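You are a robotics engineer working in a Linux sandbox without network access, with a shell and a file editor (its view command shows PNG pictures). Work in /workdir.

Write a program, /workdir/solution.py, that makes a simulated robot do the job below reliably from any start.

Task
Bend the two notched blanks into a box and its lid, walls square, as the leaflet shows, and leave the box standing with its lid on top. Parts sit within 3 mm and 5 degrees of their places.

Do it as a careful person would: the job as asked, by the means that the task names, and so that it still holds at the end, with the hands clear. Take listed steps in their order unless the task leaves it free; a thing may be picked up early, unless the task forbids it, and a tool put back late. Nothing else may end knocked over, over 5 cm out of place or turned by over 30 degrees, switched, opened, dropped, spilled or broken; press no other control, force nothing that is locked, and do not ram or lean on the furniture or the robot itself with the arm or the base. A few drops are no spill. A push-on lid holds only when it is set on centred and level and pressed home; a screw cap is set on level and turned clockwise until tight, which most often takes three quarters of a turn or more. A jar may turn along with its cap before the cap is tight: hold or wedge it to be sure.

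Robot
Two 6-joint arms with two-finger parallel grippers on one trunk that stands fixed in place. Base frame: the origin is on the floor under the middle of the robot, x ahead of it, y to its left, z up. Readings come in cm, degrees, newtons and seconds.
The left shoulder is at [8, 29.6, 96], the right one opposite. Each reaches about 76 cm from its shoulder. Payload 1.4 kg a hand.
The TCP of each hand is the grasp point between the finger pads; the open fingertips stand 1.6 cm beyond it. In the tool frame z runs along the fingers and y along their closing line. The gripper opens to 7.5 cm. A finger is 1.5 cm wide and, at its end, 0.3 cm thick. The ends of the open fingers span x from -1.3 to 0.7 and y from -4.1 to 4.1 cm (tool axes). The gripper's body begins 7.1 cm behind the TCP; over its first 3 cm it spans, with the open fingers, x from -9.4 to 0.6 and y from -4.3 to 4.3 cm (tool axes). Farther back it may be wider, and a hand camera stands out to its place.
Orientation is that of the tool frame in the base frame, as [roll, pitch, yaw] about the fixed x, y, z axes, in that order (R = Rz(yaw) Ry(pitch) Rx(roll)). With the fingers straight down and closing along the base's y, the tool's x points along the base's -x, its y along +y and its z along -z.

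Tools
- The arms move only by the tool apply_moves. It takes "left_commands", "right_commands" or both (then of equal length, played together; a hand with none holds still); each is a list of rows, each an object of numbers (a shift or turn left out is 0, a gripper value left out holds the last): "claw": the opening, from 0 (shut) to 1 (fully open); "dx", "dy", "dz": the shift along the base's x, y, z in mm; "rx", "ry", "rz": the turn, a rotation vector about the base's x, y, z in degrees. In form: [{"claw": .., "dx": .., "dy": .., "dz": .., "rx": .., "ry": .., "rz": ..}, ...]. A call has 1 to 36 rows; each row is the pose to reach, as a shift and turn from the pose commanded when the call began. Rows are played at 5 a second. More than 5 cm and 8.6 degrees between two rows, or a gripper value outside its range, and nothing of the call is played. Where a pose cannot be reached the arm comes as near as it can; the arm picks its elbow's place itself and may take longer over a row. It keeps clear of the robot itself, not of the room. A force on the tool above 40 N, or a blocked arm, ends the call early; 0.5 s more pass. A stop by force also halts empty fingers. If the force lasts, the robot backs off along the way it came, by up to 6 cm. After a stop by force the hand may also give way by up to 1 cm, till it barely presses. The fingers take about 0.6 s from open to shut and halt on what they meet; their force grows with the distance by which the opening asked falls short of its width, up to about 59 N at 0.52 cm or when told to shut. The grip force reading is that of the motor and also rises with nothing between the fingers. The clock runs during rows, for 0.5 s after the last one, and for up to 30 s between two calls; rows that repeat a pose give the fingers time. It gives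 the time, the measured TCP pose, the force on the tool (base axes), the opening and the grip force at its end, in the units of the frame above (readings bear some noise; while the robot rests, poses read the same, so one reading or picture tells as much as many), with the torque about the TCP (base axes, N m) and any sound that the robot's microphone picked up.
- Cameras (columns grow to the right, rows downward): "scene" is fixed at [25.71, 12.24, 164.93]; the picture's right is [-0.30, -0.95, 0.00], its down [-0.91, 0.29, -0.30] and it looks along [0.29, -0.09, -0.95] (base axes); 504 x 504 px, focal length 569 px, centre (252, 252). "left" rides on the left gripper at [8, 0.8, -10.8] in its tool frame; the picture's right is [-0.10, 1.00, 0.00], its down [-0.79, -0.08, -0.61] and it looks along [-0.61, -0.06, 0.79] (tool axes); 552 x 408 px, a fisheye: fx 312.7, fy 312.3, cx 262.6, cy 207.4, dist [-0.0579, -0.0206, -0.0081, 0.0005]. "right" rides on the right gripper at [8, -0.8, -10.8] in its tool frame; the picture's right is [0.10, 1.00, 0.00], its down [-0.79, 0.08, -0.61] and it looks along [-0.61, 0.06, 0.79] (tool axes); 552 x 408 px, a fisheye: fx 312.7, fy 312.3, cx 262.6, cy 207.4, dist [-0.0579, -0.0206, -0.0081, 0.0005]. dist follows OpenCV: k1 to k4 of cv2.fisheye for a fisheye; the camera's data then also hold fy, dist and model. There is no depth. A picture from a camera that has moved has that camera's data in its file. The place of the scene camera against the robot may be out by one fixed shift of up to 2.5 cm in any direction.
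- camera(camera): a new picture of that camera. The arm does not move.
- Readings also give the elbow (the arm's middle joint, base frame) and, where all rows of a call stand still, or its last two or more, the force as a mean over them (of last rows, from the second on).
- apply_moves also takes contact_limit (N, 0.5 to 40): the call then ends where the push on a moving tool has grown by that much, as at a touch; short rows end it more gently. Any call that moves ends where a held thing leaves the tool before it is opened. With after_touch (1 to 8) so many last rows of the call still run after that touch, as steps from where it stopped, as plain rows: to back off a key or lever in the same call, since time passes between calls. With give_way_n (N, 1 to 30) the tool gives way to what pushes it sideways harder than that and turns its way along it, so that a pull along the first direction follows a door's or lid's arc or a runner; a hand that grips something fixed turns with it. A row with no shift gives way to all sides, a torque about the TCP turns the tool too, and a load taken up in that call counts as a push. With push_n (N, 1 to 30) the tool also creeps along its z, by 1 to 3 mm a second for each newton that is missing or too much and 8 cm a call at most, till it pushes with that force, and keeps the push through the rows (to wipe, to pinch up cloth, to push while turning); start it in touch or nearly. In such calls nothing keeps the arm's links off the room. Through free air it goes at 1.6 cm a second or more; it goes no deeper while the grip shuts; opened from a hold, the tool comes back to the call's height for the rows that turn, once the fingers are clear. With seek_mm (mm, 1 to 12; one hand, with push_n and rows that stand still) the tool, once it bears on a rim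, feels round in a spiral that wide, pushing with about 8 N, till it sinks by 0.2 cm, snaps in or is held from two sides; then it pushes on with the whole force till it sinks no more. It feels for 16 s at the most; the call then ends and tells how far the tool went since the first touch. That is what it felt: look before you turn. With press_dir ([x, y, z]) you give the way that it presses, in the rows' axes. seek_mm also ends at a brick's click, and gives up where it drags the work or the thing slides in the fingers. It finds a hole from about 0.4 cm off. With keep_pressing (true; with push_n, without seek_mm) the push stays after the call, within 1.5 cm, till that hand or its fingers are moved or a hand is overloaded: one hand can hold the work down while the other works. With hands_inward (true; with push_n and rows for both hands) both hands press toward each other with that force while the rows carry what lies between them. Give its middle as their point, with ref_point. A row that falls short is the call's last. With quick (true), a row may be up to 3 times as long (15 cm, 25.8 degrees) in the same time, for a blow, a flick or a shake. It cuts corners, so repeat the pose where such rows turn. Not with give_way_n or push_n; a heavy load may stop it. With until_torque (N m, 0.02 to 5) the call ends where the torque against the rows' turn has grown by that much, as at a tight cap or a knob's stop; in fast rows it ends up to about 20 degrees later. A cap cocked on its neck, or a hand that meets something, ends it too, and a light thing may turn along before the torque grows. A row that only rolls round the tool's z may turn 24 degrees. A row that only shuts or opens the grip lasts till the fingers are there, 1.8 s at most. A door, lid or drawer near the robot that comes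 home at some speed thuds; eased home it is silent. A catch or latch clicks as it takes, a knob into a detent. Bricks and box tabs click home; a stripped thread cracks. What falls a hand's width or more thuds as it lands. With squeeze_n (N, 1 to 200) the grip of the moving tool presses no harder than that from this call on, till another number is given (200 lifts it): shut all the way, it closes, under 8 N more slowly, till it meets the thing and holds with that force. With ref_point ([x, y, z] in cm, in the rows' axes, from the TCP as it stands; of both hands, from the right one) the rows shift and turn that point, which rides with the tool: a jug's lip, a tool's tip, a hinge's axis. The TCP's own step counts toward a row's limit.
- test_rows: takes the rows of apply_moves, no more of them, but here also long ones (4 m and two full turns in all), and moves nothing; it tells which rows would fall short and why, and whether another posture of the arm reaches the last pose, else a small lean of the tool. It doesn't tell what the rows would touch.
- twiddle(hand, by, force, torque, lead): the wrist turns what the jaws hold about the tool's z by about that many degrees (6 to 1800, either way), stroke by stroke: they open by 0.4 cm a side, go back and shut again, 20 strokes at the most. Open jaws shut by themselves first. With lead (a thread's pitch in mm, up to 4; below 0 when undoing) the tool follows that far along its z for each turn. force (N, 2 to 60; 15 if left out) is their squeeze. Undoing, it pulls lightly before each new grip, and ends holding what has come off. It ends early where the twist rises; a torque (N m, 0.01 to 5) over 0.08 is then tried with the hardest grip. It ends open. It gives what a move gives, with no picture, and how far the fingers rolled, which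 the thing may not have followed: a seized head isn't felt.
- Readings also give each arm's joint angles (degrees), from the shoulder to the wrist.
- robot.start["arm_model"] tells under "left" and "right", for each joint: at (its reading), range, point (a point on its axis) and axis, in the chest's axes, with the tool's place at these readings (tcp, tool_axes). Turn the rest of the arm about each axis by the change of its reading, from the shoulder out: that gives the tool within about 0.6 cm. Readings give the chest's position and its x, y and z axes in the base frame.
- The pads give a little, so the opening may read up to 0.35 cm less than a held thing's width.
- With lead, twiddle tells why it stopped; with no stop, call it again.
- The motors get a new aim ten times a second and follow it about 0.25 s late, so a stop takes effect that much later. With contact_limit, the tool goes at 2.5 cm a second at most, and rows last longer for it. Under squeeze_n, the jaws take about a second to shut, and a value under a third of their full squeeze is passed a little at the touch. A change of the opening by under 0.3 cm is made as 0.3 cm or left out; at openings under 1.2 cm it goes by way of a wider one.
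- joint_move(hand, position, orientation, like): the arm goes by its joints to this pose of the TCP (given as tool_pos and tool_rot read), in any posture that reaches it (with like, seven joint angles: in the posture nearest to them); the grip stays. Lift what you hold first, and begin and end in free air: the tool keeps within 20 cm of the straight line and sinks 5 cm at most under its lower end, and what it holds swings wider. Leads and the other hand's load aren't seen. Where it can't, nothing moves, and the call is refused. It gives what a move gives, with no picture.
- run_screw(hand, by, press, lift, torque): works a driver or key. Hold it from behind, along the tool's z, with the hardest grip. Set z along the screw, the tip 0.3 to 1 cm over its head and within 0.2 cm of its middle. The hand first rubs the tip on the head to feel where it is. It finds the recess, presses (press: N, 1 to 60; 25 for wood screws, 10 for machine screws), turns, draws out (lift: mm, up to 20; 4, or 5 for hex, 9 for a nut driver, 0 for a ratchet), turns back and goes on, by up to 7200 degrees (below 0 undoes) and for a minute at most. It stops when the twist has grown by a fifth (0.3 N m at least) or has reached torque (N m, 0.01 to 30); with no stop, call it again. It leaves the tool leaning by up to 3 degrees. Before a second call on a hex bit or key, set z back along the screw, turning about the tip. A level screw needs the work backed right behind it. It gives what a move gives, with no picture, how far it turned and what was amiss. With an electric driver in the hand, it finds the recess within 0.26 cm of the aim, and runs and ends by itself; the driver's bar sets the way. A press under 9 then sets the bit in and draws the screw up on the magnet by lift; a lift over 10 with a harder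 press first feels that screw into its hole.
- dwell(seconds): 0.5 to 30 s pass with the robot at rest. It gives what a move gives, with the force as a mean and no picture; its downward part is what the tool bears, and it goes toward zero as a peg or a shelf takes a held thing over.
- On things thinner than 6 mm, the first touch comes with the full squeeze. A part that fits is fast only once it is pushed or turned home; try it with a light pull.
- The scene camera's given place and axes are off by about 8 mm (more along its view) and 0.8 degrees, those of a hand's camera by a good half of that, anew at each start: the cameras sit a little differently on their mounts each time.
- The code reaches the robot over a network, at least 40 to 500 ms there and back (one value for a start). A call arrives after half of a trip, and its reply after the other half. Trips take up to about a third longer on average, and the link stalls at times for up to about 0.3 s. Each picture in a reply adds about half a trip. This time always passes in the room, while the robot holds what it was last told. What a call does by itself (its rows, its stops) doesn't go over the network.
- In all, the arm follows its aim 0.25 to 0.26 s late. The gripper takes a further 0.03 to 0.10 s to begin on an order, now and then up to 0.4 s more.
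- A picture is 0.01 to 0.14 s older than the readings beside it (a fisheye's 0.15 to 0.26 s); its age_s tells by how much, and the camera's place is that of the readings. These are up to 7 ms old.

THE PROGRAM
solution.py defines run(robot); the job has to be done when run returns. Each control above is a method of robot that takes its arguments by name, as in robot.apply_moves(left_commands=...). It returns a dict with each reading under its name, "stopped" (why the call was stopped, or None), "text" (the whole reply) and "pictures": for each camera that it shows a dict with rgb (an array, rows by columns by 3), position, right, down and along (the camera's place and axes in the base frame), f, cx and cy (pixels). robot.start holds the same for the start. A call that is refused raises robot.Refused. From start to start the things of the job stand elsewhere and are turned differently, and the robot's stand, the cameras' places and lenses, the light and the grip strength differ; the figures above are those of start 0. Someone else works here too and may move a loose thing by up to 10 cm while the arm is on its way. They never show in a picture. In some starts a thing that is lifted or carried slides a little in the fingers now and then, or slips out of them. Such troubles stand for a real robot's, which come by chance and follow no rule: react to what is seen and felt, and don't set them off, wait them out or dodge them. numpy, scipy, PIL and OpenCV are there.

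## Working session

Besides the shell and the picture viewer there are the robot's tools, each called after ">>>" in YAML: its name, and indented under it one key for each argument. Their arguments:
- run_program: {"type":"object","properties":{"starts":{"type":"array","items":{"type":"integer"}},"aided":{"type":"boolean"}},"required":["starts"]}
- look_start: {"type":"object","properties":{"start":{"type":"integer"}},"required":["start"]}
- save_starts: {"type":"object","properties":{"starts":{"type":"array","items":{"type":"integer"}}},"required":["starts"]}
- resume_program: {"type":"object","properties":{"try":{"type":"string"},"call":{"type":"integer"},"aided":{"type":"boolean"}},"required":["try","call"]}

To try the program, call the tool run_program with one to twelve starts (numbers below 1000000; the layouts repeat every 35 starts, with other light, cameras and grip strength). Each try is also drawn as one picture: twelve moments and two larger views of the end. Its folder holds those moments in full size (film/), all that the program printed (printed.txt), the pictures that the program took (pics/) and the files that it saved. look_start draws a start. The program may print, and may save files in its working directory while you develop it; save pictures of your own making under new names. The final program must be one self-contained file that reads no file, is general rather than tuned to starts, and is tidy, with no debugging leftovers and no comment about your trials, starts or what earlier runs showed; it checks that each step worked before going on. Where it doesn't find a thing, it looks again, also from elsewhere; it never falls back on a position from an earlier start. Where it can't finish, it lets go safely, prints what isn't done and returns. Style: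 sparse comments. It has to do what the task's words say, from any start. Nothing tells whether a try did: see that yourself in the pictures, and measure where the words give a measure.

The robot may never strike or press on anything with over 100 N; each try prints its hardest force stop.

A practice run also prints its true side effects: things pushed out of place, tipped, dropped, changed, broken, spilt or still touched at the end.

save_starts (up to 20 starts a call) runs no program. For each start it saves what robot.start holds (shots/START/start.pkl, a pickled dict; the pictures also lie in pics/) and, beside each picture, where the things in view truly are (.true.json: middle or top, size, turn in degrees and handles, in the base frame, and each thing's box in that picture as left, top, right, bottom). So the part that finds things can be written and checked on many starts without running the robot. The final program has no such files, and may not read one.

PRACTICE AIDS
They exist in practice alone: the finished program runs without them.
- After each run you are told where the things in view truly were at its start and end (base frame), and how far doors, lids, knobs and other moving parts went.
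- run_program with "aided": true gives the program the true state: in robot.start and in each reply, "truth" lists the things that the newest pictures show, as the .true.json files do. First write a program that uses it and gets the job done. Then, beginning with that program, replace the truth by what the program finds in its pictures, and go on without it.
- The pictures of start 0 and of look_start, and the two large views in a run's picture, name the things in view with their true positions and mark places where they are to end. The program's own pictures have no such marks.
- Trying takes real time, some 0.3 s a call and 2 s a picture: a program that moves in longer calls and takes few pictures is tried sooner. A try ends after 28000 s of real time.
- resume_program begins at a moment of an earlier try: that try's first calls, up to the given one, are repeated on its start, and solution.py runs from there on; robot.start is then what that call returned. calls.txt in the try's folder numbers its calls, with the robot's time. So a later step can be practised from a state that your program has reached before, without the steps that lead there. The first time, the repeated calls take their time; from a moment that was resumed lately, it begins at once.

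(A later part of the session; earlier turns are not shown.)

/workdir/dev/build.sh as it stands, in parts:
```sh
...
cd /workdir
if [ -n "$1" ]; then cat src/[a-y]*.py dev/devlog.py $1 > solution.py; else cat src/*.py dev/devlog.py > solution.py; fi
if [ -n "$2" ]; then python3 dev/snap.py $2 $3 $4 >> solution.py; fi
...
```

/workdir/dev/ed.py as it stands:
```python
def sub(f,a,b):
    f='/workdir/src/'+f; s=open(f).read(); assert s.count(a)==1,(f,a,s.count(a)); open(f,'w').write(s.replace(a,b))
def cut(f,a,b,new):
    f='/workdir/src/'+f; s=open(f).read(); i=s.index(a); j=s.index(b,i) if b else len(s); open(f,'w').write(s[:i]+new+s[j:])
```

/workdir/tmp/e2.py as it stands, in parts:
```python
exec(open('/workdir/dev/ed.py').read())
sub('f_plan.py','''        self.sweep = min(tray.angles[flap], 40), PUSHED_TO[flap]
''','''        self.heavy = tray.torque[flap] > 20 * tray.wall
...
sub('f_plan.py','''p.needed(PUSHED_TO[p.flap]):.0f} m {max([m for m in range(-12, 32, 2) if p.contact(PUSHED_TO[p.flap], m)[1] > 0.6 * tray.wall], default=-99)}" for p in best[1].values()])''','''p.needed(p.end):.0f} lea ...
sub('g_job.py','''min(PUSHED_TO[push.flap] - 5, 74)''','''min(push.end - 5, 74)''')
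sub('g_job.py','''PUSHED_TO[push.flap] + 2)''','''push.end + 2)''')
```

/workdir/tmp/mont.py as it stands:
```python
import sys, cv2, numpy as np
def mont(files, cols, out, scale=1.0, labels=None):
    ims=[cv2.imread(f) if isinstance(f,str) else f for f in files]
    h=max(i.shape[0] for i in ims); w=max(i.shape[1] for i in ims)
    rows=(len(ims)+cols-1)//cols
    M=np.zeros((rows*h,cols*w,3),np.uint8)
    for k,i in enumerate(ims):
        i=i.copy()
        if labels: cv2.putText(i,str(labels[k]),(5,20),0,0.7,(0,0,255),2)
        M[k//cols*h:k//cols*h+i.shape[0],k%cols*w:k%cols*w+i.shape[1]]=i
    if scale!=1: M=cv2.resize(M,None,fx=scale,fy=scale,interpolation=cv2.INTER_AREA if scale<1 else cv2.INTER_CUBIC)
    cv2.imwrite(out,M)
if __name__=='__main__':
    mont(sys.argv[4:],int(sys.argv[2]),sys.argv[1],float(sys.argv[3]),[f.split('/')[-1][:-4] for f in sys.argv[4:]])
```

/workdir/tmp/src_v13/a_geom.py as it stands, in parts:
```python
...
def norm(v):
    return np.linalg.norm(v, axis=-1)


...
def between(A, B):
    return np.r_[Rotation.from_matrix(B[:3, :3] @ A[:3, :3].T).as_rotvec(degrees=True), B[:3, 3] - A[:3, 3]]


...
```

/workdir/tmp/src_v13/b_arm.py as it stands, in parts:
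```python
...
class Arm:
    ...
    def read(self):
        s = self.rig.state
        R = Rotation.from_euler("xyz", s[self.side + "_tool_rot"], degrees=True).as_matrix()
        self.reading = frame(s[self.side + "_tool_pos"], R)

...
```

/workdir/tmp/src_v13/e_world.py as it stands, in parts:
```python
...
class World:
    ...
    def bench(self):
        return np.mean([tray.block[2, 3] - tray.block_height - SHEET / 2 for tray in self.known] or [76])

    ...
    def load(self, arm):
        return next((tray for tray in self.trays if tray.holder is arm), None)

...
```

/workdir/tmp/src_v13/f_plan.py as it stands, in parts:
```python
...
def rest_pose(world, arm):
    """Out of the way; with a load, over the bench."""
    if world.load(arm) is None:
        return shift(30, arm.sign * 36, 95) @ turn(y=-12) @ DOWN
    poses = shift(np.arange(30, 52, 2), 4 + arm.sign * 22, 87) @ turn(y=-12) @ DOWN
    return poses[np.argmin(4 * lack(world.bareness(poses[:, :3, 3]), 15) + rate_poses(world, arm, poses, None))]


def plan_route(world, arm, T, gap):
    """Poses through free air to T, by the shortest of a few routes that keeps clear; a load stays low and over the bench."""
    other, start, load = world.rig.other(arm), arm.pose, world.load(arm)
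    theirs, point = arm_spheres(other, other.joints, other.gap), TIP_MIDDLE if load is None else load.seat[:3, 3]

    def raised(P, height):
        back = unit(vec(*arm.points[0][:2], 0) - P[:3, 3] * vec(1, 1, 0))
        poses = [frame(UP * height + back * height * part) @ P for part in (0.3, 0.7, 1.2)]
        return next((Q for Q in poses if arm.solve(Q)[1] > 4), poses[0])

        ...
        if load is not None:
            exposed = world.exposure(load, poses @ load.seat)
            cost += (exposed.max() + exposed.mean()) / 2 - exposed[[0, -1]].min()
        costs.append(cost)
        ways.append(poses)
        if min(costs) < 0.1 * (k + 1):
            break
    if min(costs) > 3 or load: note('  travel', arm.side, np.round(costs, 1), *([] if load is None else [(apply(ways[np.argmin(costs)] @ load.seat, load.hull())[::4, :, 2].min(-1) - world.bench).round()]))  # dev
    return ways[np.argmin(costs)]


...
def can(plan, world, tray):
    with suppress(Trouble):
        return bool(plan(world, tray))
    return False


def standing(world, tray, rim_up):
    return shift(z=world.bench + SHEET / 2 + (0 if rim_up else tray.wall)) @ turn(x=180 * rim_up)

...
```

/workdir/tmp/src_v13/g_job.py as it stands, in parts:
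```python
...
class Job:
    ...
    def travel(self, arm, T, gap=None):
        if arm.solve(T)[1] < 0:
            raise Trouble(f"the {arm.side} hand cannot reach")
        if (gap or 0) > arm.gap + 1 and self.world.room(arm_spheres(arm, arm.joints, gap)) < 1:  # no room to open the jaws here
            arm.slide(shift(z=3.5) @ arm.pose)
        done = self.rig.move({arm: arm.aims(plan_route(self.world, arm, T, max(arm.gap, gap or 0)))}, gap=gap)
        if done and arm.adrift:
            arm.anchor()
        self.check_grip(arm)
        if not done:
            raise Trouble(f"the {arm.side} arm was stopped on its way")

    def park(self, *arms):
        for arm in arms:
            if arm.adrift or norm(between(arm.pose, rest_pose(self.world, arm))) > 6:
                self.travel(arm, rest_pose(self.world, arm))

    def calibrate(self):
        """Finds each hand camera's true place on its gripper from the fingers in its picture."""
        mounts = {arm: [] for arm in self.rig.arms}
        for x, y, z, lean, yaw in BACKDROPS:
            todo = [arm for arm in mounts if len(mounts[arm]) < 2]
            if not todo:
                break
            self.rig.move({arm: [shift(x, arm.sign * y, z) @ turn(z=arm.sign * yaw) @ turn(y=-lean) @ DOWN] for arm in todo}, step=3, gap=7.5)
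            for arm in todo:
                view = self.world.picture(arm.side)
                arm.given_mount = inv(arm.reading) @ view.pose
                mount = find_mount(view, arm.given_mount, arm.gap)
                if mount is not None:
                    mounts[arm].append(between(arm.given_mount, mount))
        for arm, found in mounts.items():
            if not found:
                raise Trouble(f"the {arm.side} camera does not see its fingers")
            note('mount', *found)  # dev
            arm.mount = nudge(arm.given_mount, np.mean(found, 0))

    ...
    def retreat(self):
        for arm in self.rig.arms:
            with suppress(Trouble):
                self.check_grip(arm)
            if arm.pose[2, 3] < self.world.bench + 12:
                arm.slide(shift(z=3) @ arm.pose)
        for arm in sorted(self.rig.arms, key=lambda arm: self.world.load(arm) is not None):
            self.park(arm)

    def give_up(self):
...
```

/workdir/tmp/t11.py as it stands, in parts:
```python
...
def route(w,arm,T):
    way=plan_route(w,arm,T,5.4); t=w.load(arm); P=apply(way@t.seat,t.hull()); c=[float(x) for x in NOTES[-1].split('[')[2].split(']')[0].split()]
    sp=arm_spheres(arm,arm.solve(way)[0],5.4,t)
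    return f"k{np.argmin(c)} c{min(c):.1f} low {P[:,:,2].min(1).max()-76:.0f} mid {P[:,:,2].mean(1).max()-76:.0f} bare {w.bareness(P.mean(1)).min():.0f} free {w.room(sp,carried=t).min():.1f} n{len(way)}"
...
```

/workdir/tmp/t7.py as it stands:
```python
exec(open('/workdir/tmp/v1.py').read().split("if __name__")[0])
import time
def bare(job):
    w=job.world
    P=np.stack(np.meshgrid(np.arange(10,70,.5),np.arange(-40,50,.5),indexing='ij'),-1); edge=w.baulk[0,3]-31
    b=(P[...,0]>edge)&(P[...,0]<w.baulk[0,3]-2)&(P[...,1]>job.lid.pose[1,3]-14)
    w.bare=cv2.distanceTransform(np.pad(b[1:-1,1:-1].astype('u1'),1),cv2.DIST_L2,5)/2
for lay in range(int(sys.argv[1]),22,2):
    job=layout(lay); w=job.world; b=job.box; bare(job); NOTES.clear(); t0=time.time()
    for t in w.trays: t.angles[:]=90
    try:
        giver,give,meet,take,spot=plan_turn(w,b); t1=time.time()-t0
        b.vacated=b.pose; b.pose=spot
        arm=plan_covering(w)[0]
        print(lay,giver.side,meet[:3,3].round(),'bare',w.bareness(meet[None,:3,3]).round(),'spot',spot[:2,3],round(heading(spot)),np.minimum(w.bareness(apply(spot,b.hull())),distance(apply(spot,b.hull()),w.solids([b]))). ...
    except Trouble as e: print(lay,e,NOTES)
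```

```bash
cd /workdir; tail -45 runs/087_start24/calls.txt | cut -c1-230; ls runs/087_start24; cat src/b_arm.py
```

```text
58 114.2 s apply_moves
59 122.3 s apply_moves
60 123.5 s apply_moves
61 123.8 s camera
62 124.5 s camera
63 126.4 s apply_moves
64 128.3 s apply_moves
65 128.6 s camera
66 129.2 s camera
67 131.1 s apply_moves
68 132.5 s apply_moves
69 134.1 s apply_moves
70 135.6 s apply_moves
71 137.4 s apply_moves
72 139.6 s apply_moves
73 139.9 s camera
74 140.6 s camera
75 142.7 s apply_moves
76 143.0 s camera
77 143.7 s camera
78 148.4 s apply_moves
79 150.1 s apply_moves
80 151.2 s apply_moves
81 153.2 s apply_moves
82 154.3 s apply_moves
83 155.3 s apply_moves
84 157.4 s apply_moves
85 158.7 s apply_moves
86 159.7 s apply_moves
87 161.7 s apply_moves
88 162.8 s apply_moves
89 163.8 s apply_moves
90 165.0 s apply_moves
91 166.0 s apply_moves
92 167.1 s apply_moves
93 168.1 s apply_moves
94 169.2 s apply_moves
95 170.3 s apply_moves
96 171.4 s apply_moves
97 172.4 s apply_moves
98 173.5 s apply_moves
99 174.6 s apply_moves
100 175.7 s apply_moves
101 176.7 s apply_moves
102 177.8 s apply_moves
calls.txt
film
film.png
pics
printed.txt
solution.py


# ---------------------------------------------------------------- arms

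STIFFNESS = vec(320, 320, 300, 13, 14, 10.4)  # of the motors, N m / rad
FLEX = 0.16  # what the links yield unread, as a share of what the motors yield
TIP_MIDDLE = vec(0.1, 0, 1.55)
ROW_KEYS = ("rx", "ry", "rz", "dx", "dy", "dz")


class Arm:
    """One arm. `aim` is the commanded pose; `offsets` and `local` take readings to true poses."""

    def __init__(self, rig, side):
        self.rig, self.side = rig, side
        self.sign = 1 if side == "left" else -1
        model = rig.robot.start["arm_model"][side]
        used = norm(np.array(model["axis"])) > 0.5
        chest = frame(rig.state["chest position"], np.array(rig.state["chest axes"], float).T)
        self.zero = np.array(model["at"], float)[used]
        self.limits = np.array(model["range"], float)[used]
        self.points = apply(chest, np.array(model["point"])[used])
        self.axes = unit(np.array(model["axis"], float)[used] @ chest[:3, :3].T)
        self.read()
        self.first = self.aim = self.seen_at = self.reading
        straight = np.r_[self.zero[:4], 90, self.zero[5]]  # `solve` starts from a wrist in the arm's plane
        (self.first, self.points, self.axes), self.zero = self.chain(straight), straight
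        self.offsets, self.local = np.zeros(6), np.zeros(6)
        self.mount = self.given_mount = None
        self.adrift = False

    def read(self):
        s = self.rig.state
        R = Rotation.from_euler("xyz", s[self.side + "_tool_rot"], degrees=True).as_matrix()
        self.reading = frame(s[self.side + "_tool_pos"], R)

    @property
    def gap(self):
        return float(self.rig.state[self.side + "_finger_gap"])

    @property
    def force(self):
        s = self.rig.state
        return np.array(s.get(self.side + "_mean force", s[self.side + "_force"]), float)

    @property
    def lead(self):
        return self.solve(self.aim)[0] - self.solve(self.reading)[0]

    @property
    def joints(self):
        return self.solve(self.reading)[0] + self.offsets - FLEX * self.lead

    @property
    def pose(self):
        return nudge(self.chain(self.joints)[0], self.local)

    def chain(self, q):
        """The tool's pose and each joint's point and axis at these angles."""
        T, points, axes = frame(np.zeros(q.shape[:-1] + (3,))), [], []
        for i, (p, a) in enumerate(zip(self.points, self.axes)):
            points.append(apply(T, p))
            axes.append(T[..., :3, :3] @ a)
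            R = rot(a * (q[..., i, None] - self.zero[i]))
            T = T @ frame(p - R @ p, R)
        return T @ self.first, np.stack(points, -2), np.stack(axes, -2)

    def solve(self, T):
        """Joint angles for a pose, and their least distance from a limit (negative: out of reach)."""
        P, A = self.points, self.axes
        ahead, M = np.cross(A[1], UP), T @ inv(self.first)
        wrist = P[5] + A[5] * ((P[4] - P[5]) @ A[5])
        w = apply(M, wrist) - P[0]
        swing = np.angle((w @ ahead + 1j * (w @ A[1])) / ((wrist - P[0]) @ ahead + 1j * ((wrist - P[0]) @ A[1])))
        back = rot(UP * -np.degrees(swing)[..., None])
        R, w = back @ M[..., :3, :3], (back @ w[..., None])[..., 0]

        def flat(v):
            return v @ ahead + 1j * (v @ UP)

        pitch = -np.angle(flat(R @ A[5]) / flat(A[5]))
        yaw = (np.arcsin(np.clip(R @ A[5] @ A[1], -1, 1)) - np.arcsin(A[5] @ A[1])) * np.sign(np.cross(A[4], A[5]) @ A[1])
        rest = rot(A[4] * -np.degrees(yaw)[..., None]) @ rot(A[1] * -np.degrees(pitch)[..., None]) @ R @ A[4]
        roll = np.arctan2(rest @ np.cross(A[5], A[4]), rest @ A[4])
        upper, fore = flat(P[2] - P[1]), flat(P[3] - P[2])
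        span = flat(w) - flat(wrist - P[3]) * np.exp(-1j * pitch) - flat(P[1] - P[0])
        cosine = (abs(span) ** 2 - abs(upper) ** 2 - abs(fore) ** 2) / (2 * abs(upper) * abs(fore))
        bend = np.arccos(np.clip(cosine, -1, 1))
        elbow = bend + np.angle(fore / upper)
        lift = -np.angle(span / (upper + fore * np.exp(-1j * elbow)))
        q = self.zero + np.degrees(np.stack([swing * A[0, 2], lift, elbow, pitch - lift - elbow, yaw, roll], -1))
        q = (q + 180) % 360 - 180
        room = np.minimum(q - self.limits[:, 0], self.limits[:, 1] - q).min(-1)
        return q, np.minimum(room, np.where(cosine < 1, np.degrees(bend) - 20, -20 * cosine))

    def levers(self, q, at=TIP_MIDDLE):
        """Each joint's torque per newton at this point of the tool."""
        T, points, axes = self.chain(q)
        return np.cross(axes, apply(T, at)[..., None, :] - points) / 100

    def yielding(self, q, force, at=TIP_MIDDLE):
        """How far each joint's aim has to lead for the tool to push with this force."""
        return np.degrees((self.levers(q, at) * force[..., None, :]).sum(-1) / STIFFNESS) * (1 + FLEX)

    def stiffness(self, q):
        """The fingertips' stiffness matrix in N / cm."""
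        levers = self.levers(q)
        return inv(100 * (1 + FLEX) * (np.swapaxes(levers, -1, -2) / STIFFNESS) @ levers + 1e-6 * np.eye(3))

    def aims(self, T, force=0 * UP, at=TIP_MIDDLE):
        """The poses to command for these true poses."""
        q = self.solve(nudge(T, -self.local))[0]
        return self.chain(q - self.offsets + self.yielding(q, force, at))[0]

    def reachable(self, T):
        q, room = self.solve(T)
        return T if room > 2 else self.chain(np.clip(q, self.limits[:, 0] + 2, self.limits[:, 1] - 2))[0]

    def slide(self, T, step=1.0):
        """A straight move through free air."""
        return self.rig.move({self: self.aims(line(self.pose, T, step))})

    def anchor(self):
        """After a stop the commanded pose is only roughly known; a joint move sets it anew."""
        angles = Rotation.from_matrix(self.aim[:3, :3]).as_euler("xyz", degrees=True)
        try:
            self.rig.note_reply(self.rig.robot.joint_move(hand=self.side, position=self.aim[:3, 3].tolist(), orientation=angles.tolist(),
                                                          like=list(self.rig.state[self.side + "_joint angles"])))
            self.adrift = False
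        except self.rig.robot.Refused:
            self.aim = self.reading

    def settle(self, T, within=0.07, tries=3):
        """Moves on until the tool is there, as friction leaves it short of its aim."""
        for _ in range(tries):
            e = between(self.pose, T)
            if np.abs(e[3:]).max() < within and np.abs(e[:3]).max() < 8 * within:
                break
            self.rig.move({self: [nudge(self.aim, 0.8 * e)]})

    def jaws(self, gap, force=200):
        return self.rig.move({self: [self.aim]}, rows=4, gap=gap, squeeze_n=force)


class Rig:
    def __init__(self, robot):
        self.robot = robot
        self.state = dict(robot.start)
        self.left, self.right = self.arms = Arm(self, "left"), Arm(self, "right")

    def other(self, arm):
        return self.right if arm is self.left else self.left

    def note_reply(self, reply):
        self.state = {**{key: value for key, value in self.state.items() if "mean" not in key}, **reply}
        for arm in self.arms:
            arm.read()

    def move(self, paths, step=4.5, rows=1, gap=None, **options):
        """Plays the paths (arm: aims) together; tells whether they ran to their ends."""
        plans = {}
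        for arm, path in paths.items():
            plan = plans[arm] = [arm.aim]
            for T in path:
                d = between(plan[-1], arm.reachable(T))
                n = max(int(max(norm(d[:3]) / 8, norm(d[3:]) / step)) + 1, rows)
                plan += list(nudge(plan[-1], d * np.arange(1, n + 1)[:, None] / n))
        count = max(map(len, plans.values())) + 1
        for first in range(0, count, 36):
            played = {arm: [plan[min(i, len(plan) - 1)] for i in range(first, min(first + 36, count) + 1)] for arm, plan in plans.items()}
            claw = {} if gap is None else {"claw": gap / 7.5}
            commands = {arm.side + "_commands": [dict(zip(ROW_KEYS, (between(arm.aim, T) * (1, 1, 1, 10, 10, 10)).tolist()), **claw)
                                                 for T in poses[1:]] for arm, poses in played.items()}
            reply = self.robot.apply_moves(**commands, **options)
            self.note_reply(reply)
            short = {key.split()[0]: re.search(r"row (\d+)", str(text)) for key, text in reply.items() if "hand out of reach" in key}
            row = min([int(match[1]) for match in short.values() if match], default=min(count - first, 36))
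            for arm, poses in played.items():
                arm.aim, arm.adrift = poses[row], arm.adrift or bool(reply["stopped"] or short)
                if reply["stopped"]:
                    arm.aim = arm.reading
                elif arm.side in short:
                    arm.aim = min(line(poses[row], poses[row - 1], 0.1), key=lambda T: norm(between(T, arm.reading)))
            if reply["stopped"] or short:
                return False
        return True
```

View /workdir/runs/087_start24/film.png

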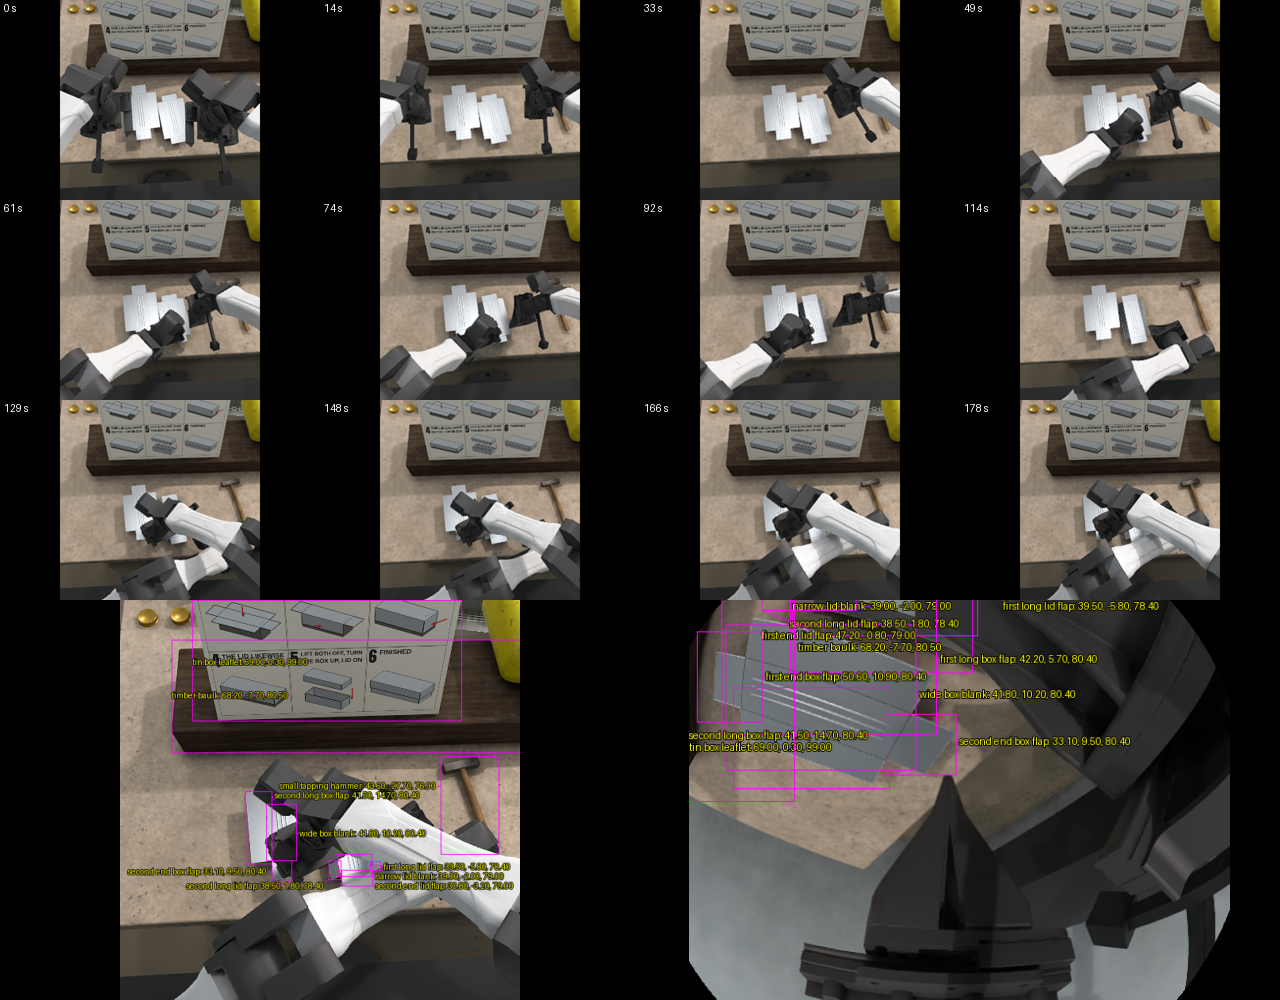

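```bash
cd /workdir; python3 - <<'F'
exec(open('/workdir/dev/ed.py').read())
sub('f_plan.py','''    """Poses through free air to T, by the shortest of a few routes that keeps clear; a load stays low and over the bench."""''',
'''    """Poses through free air to T, and their cost: the shortest of a few routes that keeps clear. A load stays low and over the bench."""''')
sub('f_plan.py',"    return ways[np.argmin(costs)]\n","    return ways[np.argmin(costs)], min(costs)\n")
sub('g_job.py',"max(arm.gap, gap or 0)))}, gap=gap)","max(arm.gap, gap or 0))[0])}, gap=gap)")
cut('g_job.py',"    def park(self, *arms):","    def calibrate(self):",'''    def park(self, *arms):
        """Takes the hands out of the way, first the one that has the clearer route."""
        rests = {arm: rest_pose(self.world, arm) for arm in arms}
        arms = [arm for arm in arms if arm.adrift or norm(between(arm.pose, rests[arm])) > 6]
        if len(arms) == 2:
            arms.sort(key=lambda arm: plan_route(self.world, arm, rests[arm], arm.gap)[1])
        for arm in arms:
            self.travel(arm, rests[arm])

''')
sub('g_job.py','''        for arm in sorted(self.rig.arms, key=lambda arm: self.world.load(arm) is not None):
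            self.park(arm)
''','''        with suppress(Trouble):
            self.park(*[arm for arm in self.rig.arms if self.world.load(arm) is None])
        for arm in self.rig.arms:  # one arm may bar the other's way
            with suppress(Trouble):
                self.park(arm)
        self.park(*self.rig.arms)
''')
F
grep -n "    def park" -A12 src/g_job.py; grep -n "plan_route" src/*.py tmp/t11.py | cut -c1-120
cat > dev/x24.py <<'F'
CAP=150
F
sed -i 's/cat src\/\[a-y\]\*.py dev\/devlog.py \$1/cat src\/*.py dev\/devlog.py $1/' dev/build.sh; dev/build.sh dev/x24.py
```

```text
32:    def park(self, *arms):
33-        """Takes the hands out of the way, first the one that has the clearer route."""
34-        rests = {arm: rest_pose(self.world, arm) for arm in arms}
35-        arms = [arm for arm in arms if arm.adrift or norm(between(arm.pose, rests[arm])) > 6]
36-        if len(arms) == 2:
37-            arms.sort(key=lambda arm: plan_route(self.world, arm, rests[arm], arm.gap)[1])
38-        for arm in arms:
39-            self.travel(arm, rests[arm])
40-
41-    def calibrate(self):
42-        """Finds each hand camera's true place on its gripper from the fingers in its picture."""
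43-        mounts = {arm: [] for arm in self.rig.arms}
44-        for x, y, z, lean, yaw in BACKDROPS:
src/f_plan.py:175:def plan_route(world, arm, T, gap):
src/g_job.py:25:        done = self.rig.move({arm: arm.aims(plan_route(self.world, arm, T, max(arm.gap, gap or 0))[0])},
src/g_job.py:37:            arms.sort(key=lambda arm: plan_route(self.world, arm, rests[arm], arm.gap)[1])
tmp/t11.py:5:    way=plan_route(w,arm,T,5.4); t=w.load(arm); P=apply(way@t.seat,t.hull()); c=[float(x) for x in NOTES[-1
```

>>> run_program:
  starts: [24]
  aided: true

```text
start 24: the program ran to its end; ended at 293 s after 150 calls; force stops 0; side effects: none; picture: runs/088_start24/film.png
truly, at the start (base frame, cm): 
truly, at the end (base frame, cm): wide box blank middle [41.8, 10.2, 80.4], turned 4.0 degrees; narrow lid blank middle [39.0, -2.0, 79.0], turned 8.0 degrees; second long box flap middle [41.5, 14.7, 80.4], turned to 0.0 degrees (shut 0.0, open 90.0); second end box flap middle [33.1, 9.5, 80.4], turned to 0.0 degrees (shut 0.0, open 90.0); first long lid flap middle [39.6, -5.7, 78.4], turned to 39.0 degrees (shut 0.0, open 90.0); second end lid flap middle [30.8, -3.2, 79.0], turned to 0.0 degrees (shut 0.0, open 90.0); box forming block middle [41.8, 10.2, 78.2], turned 4.0 degrees; lid forming block middle [39.0, -2.0, 77.5], turned 8.0 degrees; first long box flap middle [42.2, 5.7, 80.4], turned to 0.0 degrees (shut 0.0, open 90.0); second long lid flap middle [38.5, 1.7, 78.4], turned to 38.8 degrees (shut 0.0, open 90.0); first end box flap middle [50.6, 10.9, 80.4], turned to 0.0 degrees (shut 0.0, open 90.0); first end lid flap middle [47.3, -0.8, 79.0], turned to 0.0 degrees (shut 0.0, open 90.0); small tapping hammer middle [43.6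, -27.7, 76.9], turned -170.0 degrees; tin box leaflet middle [69.0, 0.3, 99.0], turned -91.0 degrees; lid middle [61.5, -39.2, 91.2], turned 93.0 degrees; timber baulk middle [68.2, -7.7, 80.5], turned 89.0 degrees
truly, parts that move: first long lid flap turns from 0 (shut) to 90 (open) degrees: 0 at the start, 0 to 39 on the way, 39 at the end; second long lid flap turns from 0 (shut) to 90 (open) degrees: 0 at the start, 0 to 38.8 on the way, 38.8 at the end; second end lid flap turns from 0 (shut) to 90 (open) degrees: 0 at the start, 0 to 0 on the way, 0 at the end; second end box flap turns from 0 (shut) to 90 (open) degrees: 0 at the start, 0 to 0 on the way, 0 at the end; first long box flap turns from 0 (shut) to 90 (open) degrees: 0 at the start, 0 to 0 on the way, 0 at the end; first end lid flap turns from 0 (shut) to 90 (open) degrees: 0 at the start, 0 to 0 on the way, 0 at the end; second long box flap turns from 0 (shut) to 90 (open) degrees: 0 at the start, 0 to 0 on the way, 0 at the end; first end box flap turns from 0 (shut) to 90 (open) degrees: 0 at the start, 0 to 0 on the way, 0 at the end
 len(LOG)>globals().get('CAP',1100): raise RuntimeError('cap')
                                           ^^^^^^^^^^^^^^^^^^^^^^^^^
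RuntimeError: cap
```

```bash
cd /workdir; grep -v " see \|lift" runs/088_start24/notes.txt | cut -c1-210 | head -70
```

```text
[6] mount [-0.24  0.04  0.11 -0.1  -0.29  0.06] [-0.36 -0.07  0.1  -0.06 -0.26  0.07]
[6] mount [-0.29  0.16  0.04  0.22 -0.1   0.24] [-0.25  0.14 -0.01  0.24 -0.14  0.29]
[10]   choose [190.   0.   0.]
[10]   choose [202.   0.   0.]
[14] baulk [0.71 0.84 0.73 0.77] 59.75 0.00
[14] plan lid [8.6 7.  2.2] 1 [-22.8, -22.6, -75.3, 0.6, 1.4, 4.5] N 33/33 lead [17, 12] 3 [14.4, -24.4, -34.0, 0.7, 1.7, 4.5] N 29/29 lead [16, 10]
[35]     l at 1.06 r 1.56 hold 0.67 [ 0.1 -0. ] F [ 1.  0. 21.] | [-0. -1.  0.  0.]
[35]     r at 0.14 r 1.48 hold 0.93 [-0.2 -0.1] F [-1. -2. 18.] | [0.0 0.1 0.0 0.1] [39.0 -1.9 79.0] 8.0 180 [39.0 -1.9 77.5]
[38]     l at -1.39 r 1.77 hold 0.46 [0.3 0. ] F [ 3.  2. 26.] | [-0.  0.  0.  0.]
[38]     r at 1.97 r 1.48 hold 0.92 [-0.2 -0.1] F [-0. -1. 23.] | [0.0 0.2 0.0 0.2] [39.0 -1.9 79.0] 8.0 180 [39.0 -1.9 77.5]
[41]     l at 15.46 r 1.67 hold 0.57 [0.2 0. ] F [-4.  1. 31.] | [-0. 16.  0.  1.]
[41]     r at 2.91 r 1.49 hold 0.91 [-0.2 -0.1] F [ 3. -1. 28.] | [0.0 15.9 0.0 1.5] [39.0 -1.9 79.0] 8.0 180 [39.0 -1.9 77.5]
[44]     l at 23.01 r 1.56 hold 0.69 [ 0.1 -0. ] F [-3.  3. 29.] | [-0. 19.  0.  7.]
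[44]     r at 4.28 r 1.50 hold 0.90 [-0.2  0. ] F [ 3.  1. 33.] | [0.0 19.9 0.0 8.8] [39.0 -2.0 79.0] 8.0 180 [39.0 -1.9 77.5]
[47]     l at 25.42 r 1.50 hold 0.75 [ 0. -0.] F [-1.  4. 30.] | [-0. 20.  0. 12.]
[47]     r at 8.22 r 1.48 hold 0.93 [-0.2  0. ] F [ 1.  0. 32.] | [0.0 20.2 0.0 13.9] [39.0 -2.0 79.0] 8.0 180 [39.0 -1.9 77.5]
[50]     l at 31.03 r 1.38 hold 0.87 [-0.1 -0.1] F [-1.  5. 30.] | [-0. 20.  0. 12.]
[50]     r at 8.29 r 1.48 hold 0.92 [-0.2  0. ] F [ 2.  0. 31.] | [0.0 21.2 0.0 15.6] [39.1 -2.0 79.0] 8.0 180 [39.0 -1.9 77.5]
[53]     l at 34.01 r 1.33 hold 0.92 [-0.2 -0.1] F [-1.  2. 19.] | [-0. 21.  0.  9.]
[53]     r at 6.40 r 1.50 hold 0.90 [-0.2  0.1] F [ 3. -0. 32.] | [0.0 21.4 0.0 16.7] [39.1 -2.0 79.0] 8.0 180 [39.0 -1.9 77.5]
[56]     l at 26.47 r 1.41 hold 0.83 [-0.1 -0. ] F [ 1.  1. 14.] | [-0. 21.  0. 15.]
[56]     r at 14.12 r 1.47 hold 0.95 [-0.2 -0. ] F [-3. -4. 27.] | [0.0 21.5 0.0 16.9] [39.1 -2.1 79.0] 8.0 179 [39.0 -2.0 77.5]
[59]     l at 28.59 r 1.44 hold 0.80 [-0. -0.] F [ 1. -1. 15.] | [-0. 22.  0. 17.]
[59]     r at 18.55 r 1.48 hold 0.94 [-0.2 -0.1] F [-4. -3. 25.] | [0.0 21.5 0.0 17.1] [39.0 -2.1 79.0] 8.0 179 [39.0 -2.0 77.5]
[62]     l at 37.33 r 1.23 hold 1.02 [-0.3 -0.1] F [-2.  2. 18.] | [-0. 20.  0. 17.]
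[62]     r at 15.97 r 1.48 hold 0.92 [-0.2 -0. ] F [-2. -5. 23.] | [0.0 21.6 0.0 17.2] [39.0 -2.1 79.0] 8.0 180 [39.0 -2.0 77.5]
[65]     l at 29.71 r 1.25 hold 0.99 [-0.2 -0.1] F [ 1.  1. 12.] | [-0. 19.  0. 19.]
[65]     r at 17.41 r 1.49 hold 0.91 [-0.2 -0. ] F [-1. -2. 29.] | [0.0 21.7 0.0 17.3] [38.9 -2.1 79.0] 8.0 179 [39.0 -2.0 77.5]
[66]   bent False [0.0 21.7 0.0 17.4] [38.9 -2.1 79.1] 9.0 180 [39.0 -2.0 77.5] [-0. 30.  0. 17.] [0.09 0.02] [0.87 0.03]
[76] plan lid [7.5 6.2 5.2] 1 [-12.8, -22.5, -77.1, 0.7, 1.2, 4.5] N 32/32 lead [11, 11] 3 [22.6, -21.4, -7.5, 0.8, 1.8, 4.5] N 27/26 lead [11, 9]
[98]     l at 20.26 r 1.81 hold 2.22 [ 0.3 -0.1] F [-0. -3. 15.] | [-0. 22.  0. 17.]
[98]     r at 20.94 r 1.94 hold 0.52 [ 0.1 -0.1] F [-2. -2. 12.] | [0.0 21.8 0.0 17.5] [38.9 -2.0 79.0] 8.0 180 [39.0 -2.0 77.5]
[101]     l at 24.52 r 1.90 hold 2.12 [ 0.4 -0. ] F [-0.  3. 28.] | [-0. 30.  0. 17.]
[101]     r at 22.52 r 1.90 hold 0.55 [ 0.1 -0.1] F [ 2. -0. 24.] | [0.0 28.2 0.0 19.7] [38.9 -2.0 79.0] 8.0 180 [39.0 -2.0 77.5]
[104]     l at 29.79 r 1.88 hold 2.16 [ 0.3 -0. ] F [-1.  2. 29.] | [-0. 36.  0. 25.]
[104]     r at 29.27 r 1.94 hold 0.52 [ 0.1 -0.1] F [ 0. -1. 25.] | [0.0 33.8 0.0 26.0] [38.9 -2.0 79.0] 8.0 180 [39.0 -2.0 77.5]
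[107]     l at 31.01 r 1.90 hold 2.13 [ 0.4 -0. ] F [ 1.  1. 27.] | [-0. 37.  0. 36.]
[107]     r at 40.02 r 1.96 hold 0.51 [ 0.1 -0.1] F [-3. -1. 23.] | [0.0 36.0 0.0 36.6] [38.9 -2.0 79.0] 8.0 180 [39.0 -2.0 77.5]
[110]     l at 26.37 r 2.15 hold 0.38 [0.6 0.1] F [ 6.  0. 28.] | [-0. 43.  0. 38.]
[110]     r at 42.81 r 1.93 hold 0.53 [ 0.1 -0.1] F [-1. -1. 24.] | [0.0 38.4 0.0 38.6] [38.9 -2.0 79.0] 8.0 180 [39.0 -2.0 77.5]
[113]     l at 26.03 r 2.08 hold 1.94 [0.5 0. ] F [ 8.  0. 36.] | [-0. 43.  0. 37.]
[113]     r at 43.13 r 1.90 hold 0.57 [ 0.  -0.1] F [ 0.  0. 23.] | [0.0 38.6 0.0 38.8] [38.9 -2.0 79.0] 8.0 180 [39.0 -2.0 77.5]
[114]   bent False [0.0 38.6 0.0 38.9] [39.1 -2.0 79.0] 8.0 180 [39.0 -2.0 77.5] [-0. 26.  0. 43.] [-1.  0.] [-0.03  0.11]
[124] plan lid [7.3 9.1 2.6] 3 [-3.8, -51.0, -64.0, 0.4, 1.8, 4.5] N 27/27 lead [17, 19] 1 [25.0, 6.1, 115.8, 0.3, 1.8, 4.5] N 28/28 lead [20, 26]
[145]     l at 47.22 r 2.21 hold 0.26 [1.  0.5] F [ 4. -1. 18.] | [-0. 37.  0. 39.]
[145]     r at 36.98 r 1.56 hold 1.07 [-0.2 -0.1] F [ 1. -1. 22.] | [0.0 38.7 0.0 39.0] [39.0 -2.0 79.0] 8.0 180 [39.0 -2.0 77.5]
[146]   bent False [0.0 38.8 0.0 39.0] [39.0 -2.0 79.0] 8.0 180 [39.0 -2.0 77.5] [-0. 37.  0. 47.] [-0.36 -0.23] [0.07 0.  ]
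[146]   travel left [ 84.7  81.   91.1  75.8  95.2  89.9  88.3 186.2 178.8  77.3  80.7  89.6]
Traceback (most recent call last):
  File "solution.py", line 2312, in devrun
    try: f(Proxy(robot))
         ~^^^^^^^^^^^^^^
  File "solution.py", line 2284, in run
    Job(robot).run()
    ~~~~~~~~~~~~~~^^
  File "solution.py", line 2273, in run
    self.work()
    ~~~~~~~~~^^
  File "solution.py", line 2347, in g
    return f(self,*a,**kw)
  File "solution.py", line 2227, in work
    self.form(self.lid, ends=False)
    ~~~~~~~~~^^^^^^^^^^^^^^^^^^^^^^
  File "solution.py", line 2347, in g
    return f(self,*a,**kw)
  File "solution.py", line 2180, in form
    self.fold(tray, LONG)
    ~~~~~~~~~^^^^^^^^^^^^
  File "solution.py", line 2347, in g
    return f(self,*a,**kw)
```

```bash
cd /workdir; grep -n "def layout" -A22 dev/tools.py; cat tmp/t10.py | head -40; ls shots | tr '\n' ' '; grep -h "plan lid" runs/07[5-9]*/notes.txt runs/08[23]*/notes.txt | cut -c1-170 | head -20
```

```text
35:def layout(k):
36-    job=fake(LAY[k]); job.world.baulk=shift(BAULK[k][0],0,76)@turn(z=BAULK[k][1]); return job
37-def sheet(run,idx,cols=3,k=1,crop=None,scale=1,out='/workdir/tmp/m.png'):
38-    L=load(run) if isinstance(run,str) else run; ims=[]
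39-    for i in idx:
40-        p=pic(L[i]); v=View(p); im=cv2.resize(bgr(p),None,fx=k,fy=k,interpolation=cv2.INTER_CUBIC)
41-        for K in L[i].get('keep',[]):
42-            v.pose=K['cam']; h=cv2.imdecode(K['hidden'],0); v.clear_to=h if h.max()>1 else 255-255*h; t=BOX() if K['name']=='box' else LID()
43-            draw(im,v,t,nudge(K['T'],K['x']),K['angles']+K['x'][6:],K['others'],k=k)
44-        if crop: im=im[crop[0]*k:crop[1]*k,crop[2]*k:crop[3]*k]
45-        ims.append(im)
46-    mont(ims,cols,out,scale,[str(i) for i in idx])
47-class Done(BaseException): pass
48-class Replay:
49-    """Feeds a logged run's replies back; raises Done after call `upto`."""
50-    class Refused(Exception): pass
51-    def __init__(s,run,upto=10**9):
52-        s.L=load(run) if isinstance(run,str) else run; s.i=0; s.upto=upto; s.start=s.L[0]['r']
53-    def __getattr__(s,n):
54-        def f(**kw):
55-            s.i+=1
56-            if s.i>s.upto or s.i>=len(s.L): raise Done
57-            e=s.L[s.i]; assert e['name']==n,(s.i,e['name'],n)
exec(open('/workdir/tmp/v1.py').read().split("if __name__")[0])
exec(open('/workdir/tmp/t7.py').read().split("\nfor ")[0].split('\n',1)[1])
def do(f,*a):
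    NOTES.clear()
    try: r=f(*a)
    except Trouble as e: print('   !!',e); return None
    print('  ',' | '.join(n[:95] for n in NOTES)); return r
def slew(w,t,aside=False):
    t.home=t.pose if t.home is None else t.home
    r=do(plan_slewing,w,t,aside)
    if r:
        for m in r[2]: t.pose=t.pose@m
for lay in map(int,sys.argv[1:]):
    job=layout(lay); w=job.world; b,l=w.trays; bare(job); print(lay,w.crowded)
    if w.crowded:
        do(plan_fold,w,l,LONG); l.angles[LONG]=62; do(plan_visit,w,l,*grips_on(l,False,1.9,np.arange(-5,5.1),24)); l.angles[LONG]=90
        if swing_room(b,LONG,l,inv(b.pose)@l.pose)<0.8: slew(w,l,True)
    b.angles[LONG]=90; slew(w,b); print('   end room',swing_room(b,ENDS,l,inv(b.pose)@l.pose)); b.angles[:]=90; slew(w,b)
    l.angles[LONG]=90; slew(w,l); l.angles[ENDS]=50; do(plan_held_fold,w,l,NEAR); l.angles[:]=90; slew(w,l); print('   off',between(l.home,l.pose)[3:5].round(1))
0 1 10 11 12 13 14 15 16 17 18 19 2 3 35 36 37 38 39 4 40 41 42 43 44 45 46 47 48 49 5 50 51 52 53 54 6 7 8 9 [0] plan lid [3.7 4.2 9.2] 0 [0.0, -51.4, 4.9, 0.8, 1.7, -0.8] N 12/12 lead [8, 8] 2 [-34.9, 11.8, -121.4, 0.6, 1.9, -0.8] N 10/11 lead [6, 6]
[53] plan lid [3.8 3.9 2.8] 0 [8.2, 11.7, 0.8, 0.1, 1.8, 1.6] N 12/11 lead [7, 7] 2 [25.6, -25.2, -177.2, -0.1, 1.9, 1.6] N 12/11 lead [8, 8]
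[109] plan lid [ 3.7  3.8 10.9] 0 [-0.2, -4.4, -6.1, 0.2, 1.7, -0.8] N 12/12 lead [7, 8] 2 [-32.1, 14.2, -119.3, 0.6, 1.7, -0.8] N 12/12 lead [7, 6]
[194] plan lid [5.8 6.1 4. ] 1 [4.4, -25.7, 48.6, 0.6, 1.7, 0.0] N 28/28 lead [12, 9] 3 [25.5, -17.1, 15.2, 0.8, 1.8, 0.0] N 26/26 lead [12, 9]
[232] plan lid [5.9 6.  3.5] 1 [6.1, -17.5, 32.1, 0.4, 1.8, 0.0] N 29/28 lead [9, 14] 3 [-0.1, -27.6, -15.5, 0.5, 1.8, 0.0] N 25/29 lead [10, 12]
[280] plan lid [6.1 5.1 4. ] 1 [-2.1, -6.8, 52.4, 0.2, 1.8, 2.2] N 26/28 lead [11, 16] 3 [-11.5, -10.7, 8.5, 0.8, 1.9, 2.2] N 26/26 lead [9, 10]
[352] plan lid [3.7 2.9 2.9] 0 [-26.3, -3.0, -76.1, 0.3, 1.7, 0.8] N 12/12 lead [4, 8] 2 [-7.8, 13.9, -88.9, 0.8, 1.8, 0.8] N 11/11 lead [3, 5]
[403] plan lid [3.6 4.1 8.4] 0 [-1.1, -10.9, -0.3, 0.3, 1.8, 1.6] N 11/11 lead [7, 8] 2 [-24.2, -19.5, -146.5, 0.1, 1.8, 1.6] N 11/12 lead [5, 7]
[429] plan lid [ 4.   4.  10.1] 0 [-4.0, 1.0, 1.9, 0.2, 1.6, 1.6] N 12/12 lead [8, 8] 2 [-22.4, -21.6, -140.2, 0.2, 1.8, 1.6] N 11/12 lead [4, 6]
[468] plan lid [4.1 3.9 3.3] 0 [-4.9, -46.5, -6.2, 0.7, 1.6, 1.6] N 12/12 lead [9, 8] 2 [20.2, -17.8, 182.2, 0.0, 1.8, 1.6] N 12/11 lead [7, 8]
[508] plan lid [4.  3.9 3.7] 0 [-0.9, 8.6, 5.9, 0.1, 1.9, 0.8] N 11/11 lead [7, 7] 2 [23.4, -14.3, 182.3, 0.1, 1.8, 0.8] N 12/11 lead [7, 8]
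[571] plan lid [3.7 3.9 8.6] 0 [-6.2, -39.2, -2.7, 0.6, 1.8, 0.8] N 11/11 lead [8, 7] 2 [-31.0, 21.4, -117.0, 0.7, 1.8, 0.8] N 12/12 lead [7, 6]
[167] plan lid [6.  5.8 5.2] 1 [-18.7, -21.0, 7.3, 0.9, 1.7, -2.2] N 28/28 lead [14, 10] 3 [14.3, -23.4, -12.5, 0.9, 1.7, -2.2] N 27/27 lead [13, 9]
[206] plan lid [6.1 6.1 3.5] 1 [-41.3, -32.0, 41.1, -0.1, 1.8, -2.2] N 27/30 lead [12, 10] 3 [10.1, -38.7, -51.2, 0.3, 1.7, -2.2] N 28/28 lead [15, 14]
[298] plan lid [ 3.5  3.4 13. ] 2 [6.3, -12.5, 90.6, 0.2, 1.7, 0.0] N 11/12 lead [3, 9] 0 [18.0, 16.4, 75.2, 0.3, 1.7, 0.0] N 11/13 lead [3, 6]
[350] plan lid [ 6.1  3.9 14.1] 2 [49.8, -16.7, 137.1, 0.1, 1.6, -1.6] N 12/14 lead [11, 12] 0 [-11.0, 25.3, -15.8, -0.1, 1.9, -1.6] N 12/11 lead [6, 7]
[178] plan lid [5.7 5.7 3.2] 1 [4.3, -34.2, 24.9, 0.9, 1.7, 0.0] N 27/27 lead [12, 11] 3 [23.1, -21.9, -3.2, 0.8, 1.8, 0.0] N 27/27 lead [12, 9]
[217] plan lid [6.  6.2 3.8] 1 [11.9, -29.9, 5.1, 0.8, 1.8, 0.0] N 29/29 lead [10, 13] 3 [21.6, -37.6, -46.3, 0.2, 1.8, 0.0] N 27/31 lead [14, 15]
[326] plan lid [3.5 3.1 3.7] 0 [-11.3, 14.8, -76.9, 0.2, 1.7, 0.8] N 11/12 lead [3, 7] 2 [-9.4, 23.2, -84.9, 0.9, 1.6, 0.8] N 12/12 lead [4, 5]
[382] plan lid [ 3.4  2.8 10.3] 0 [-10.8, 30.1, -69.4, -0.1, 1.7, 0.0] N 11/13 lead [2, 8] 2 [-6.2, 17.6, -88.8, 0.9, 1.7, 0.0] N 12/12 lead [3, 4]
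```

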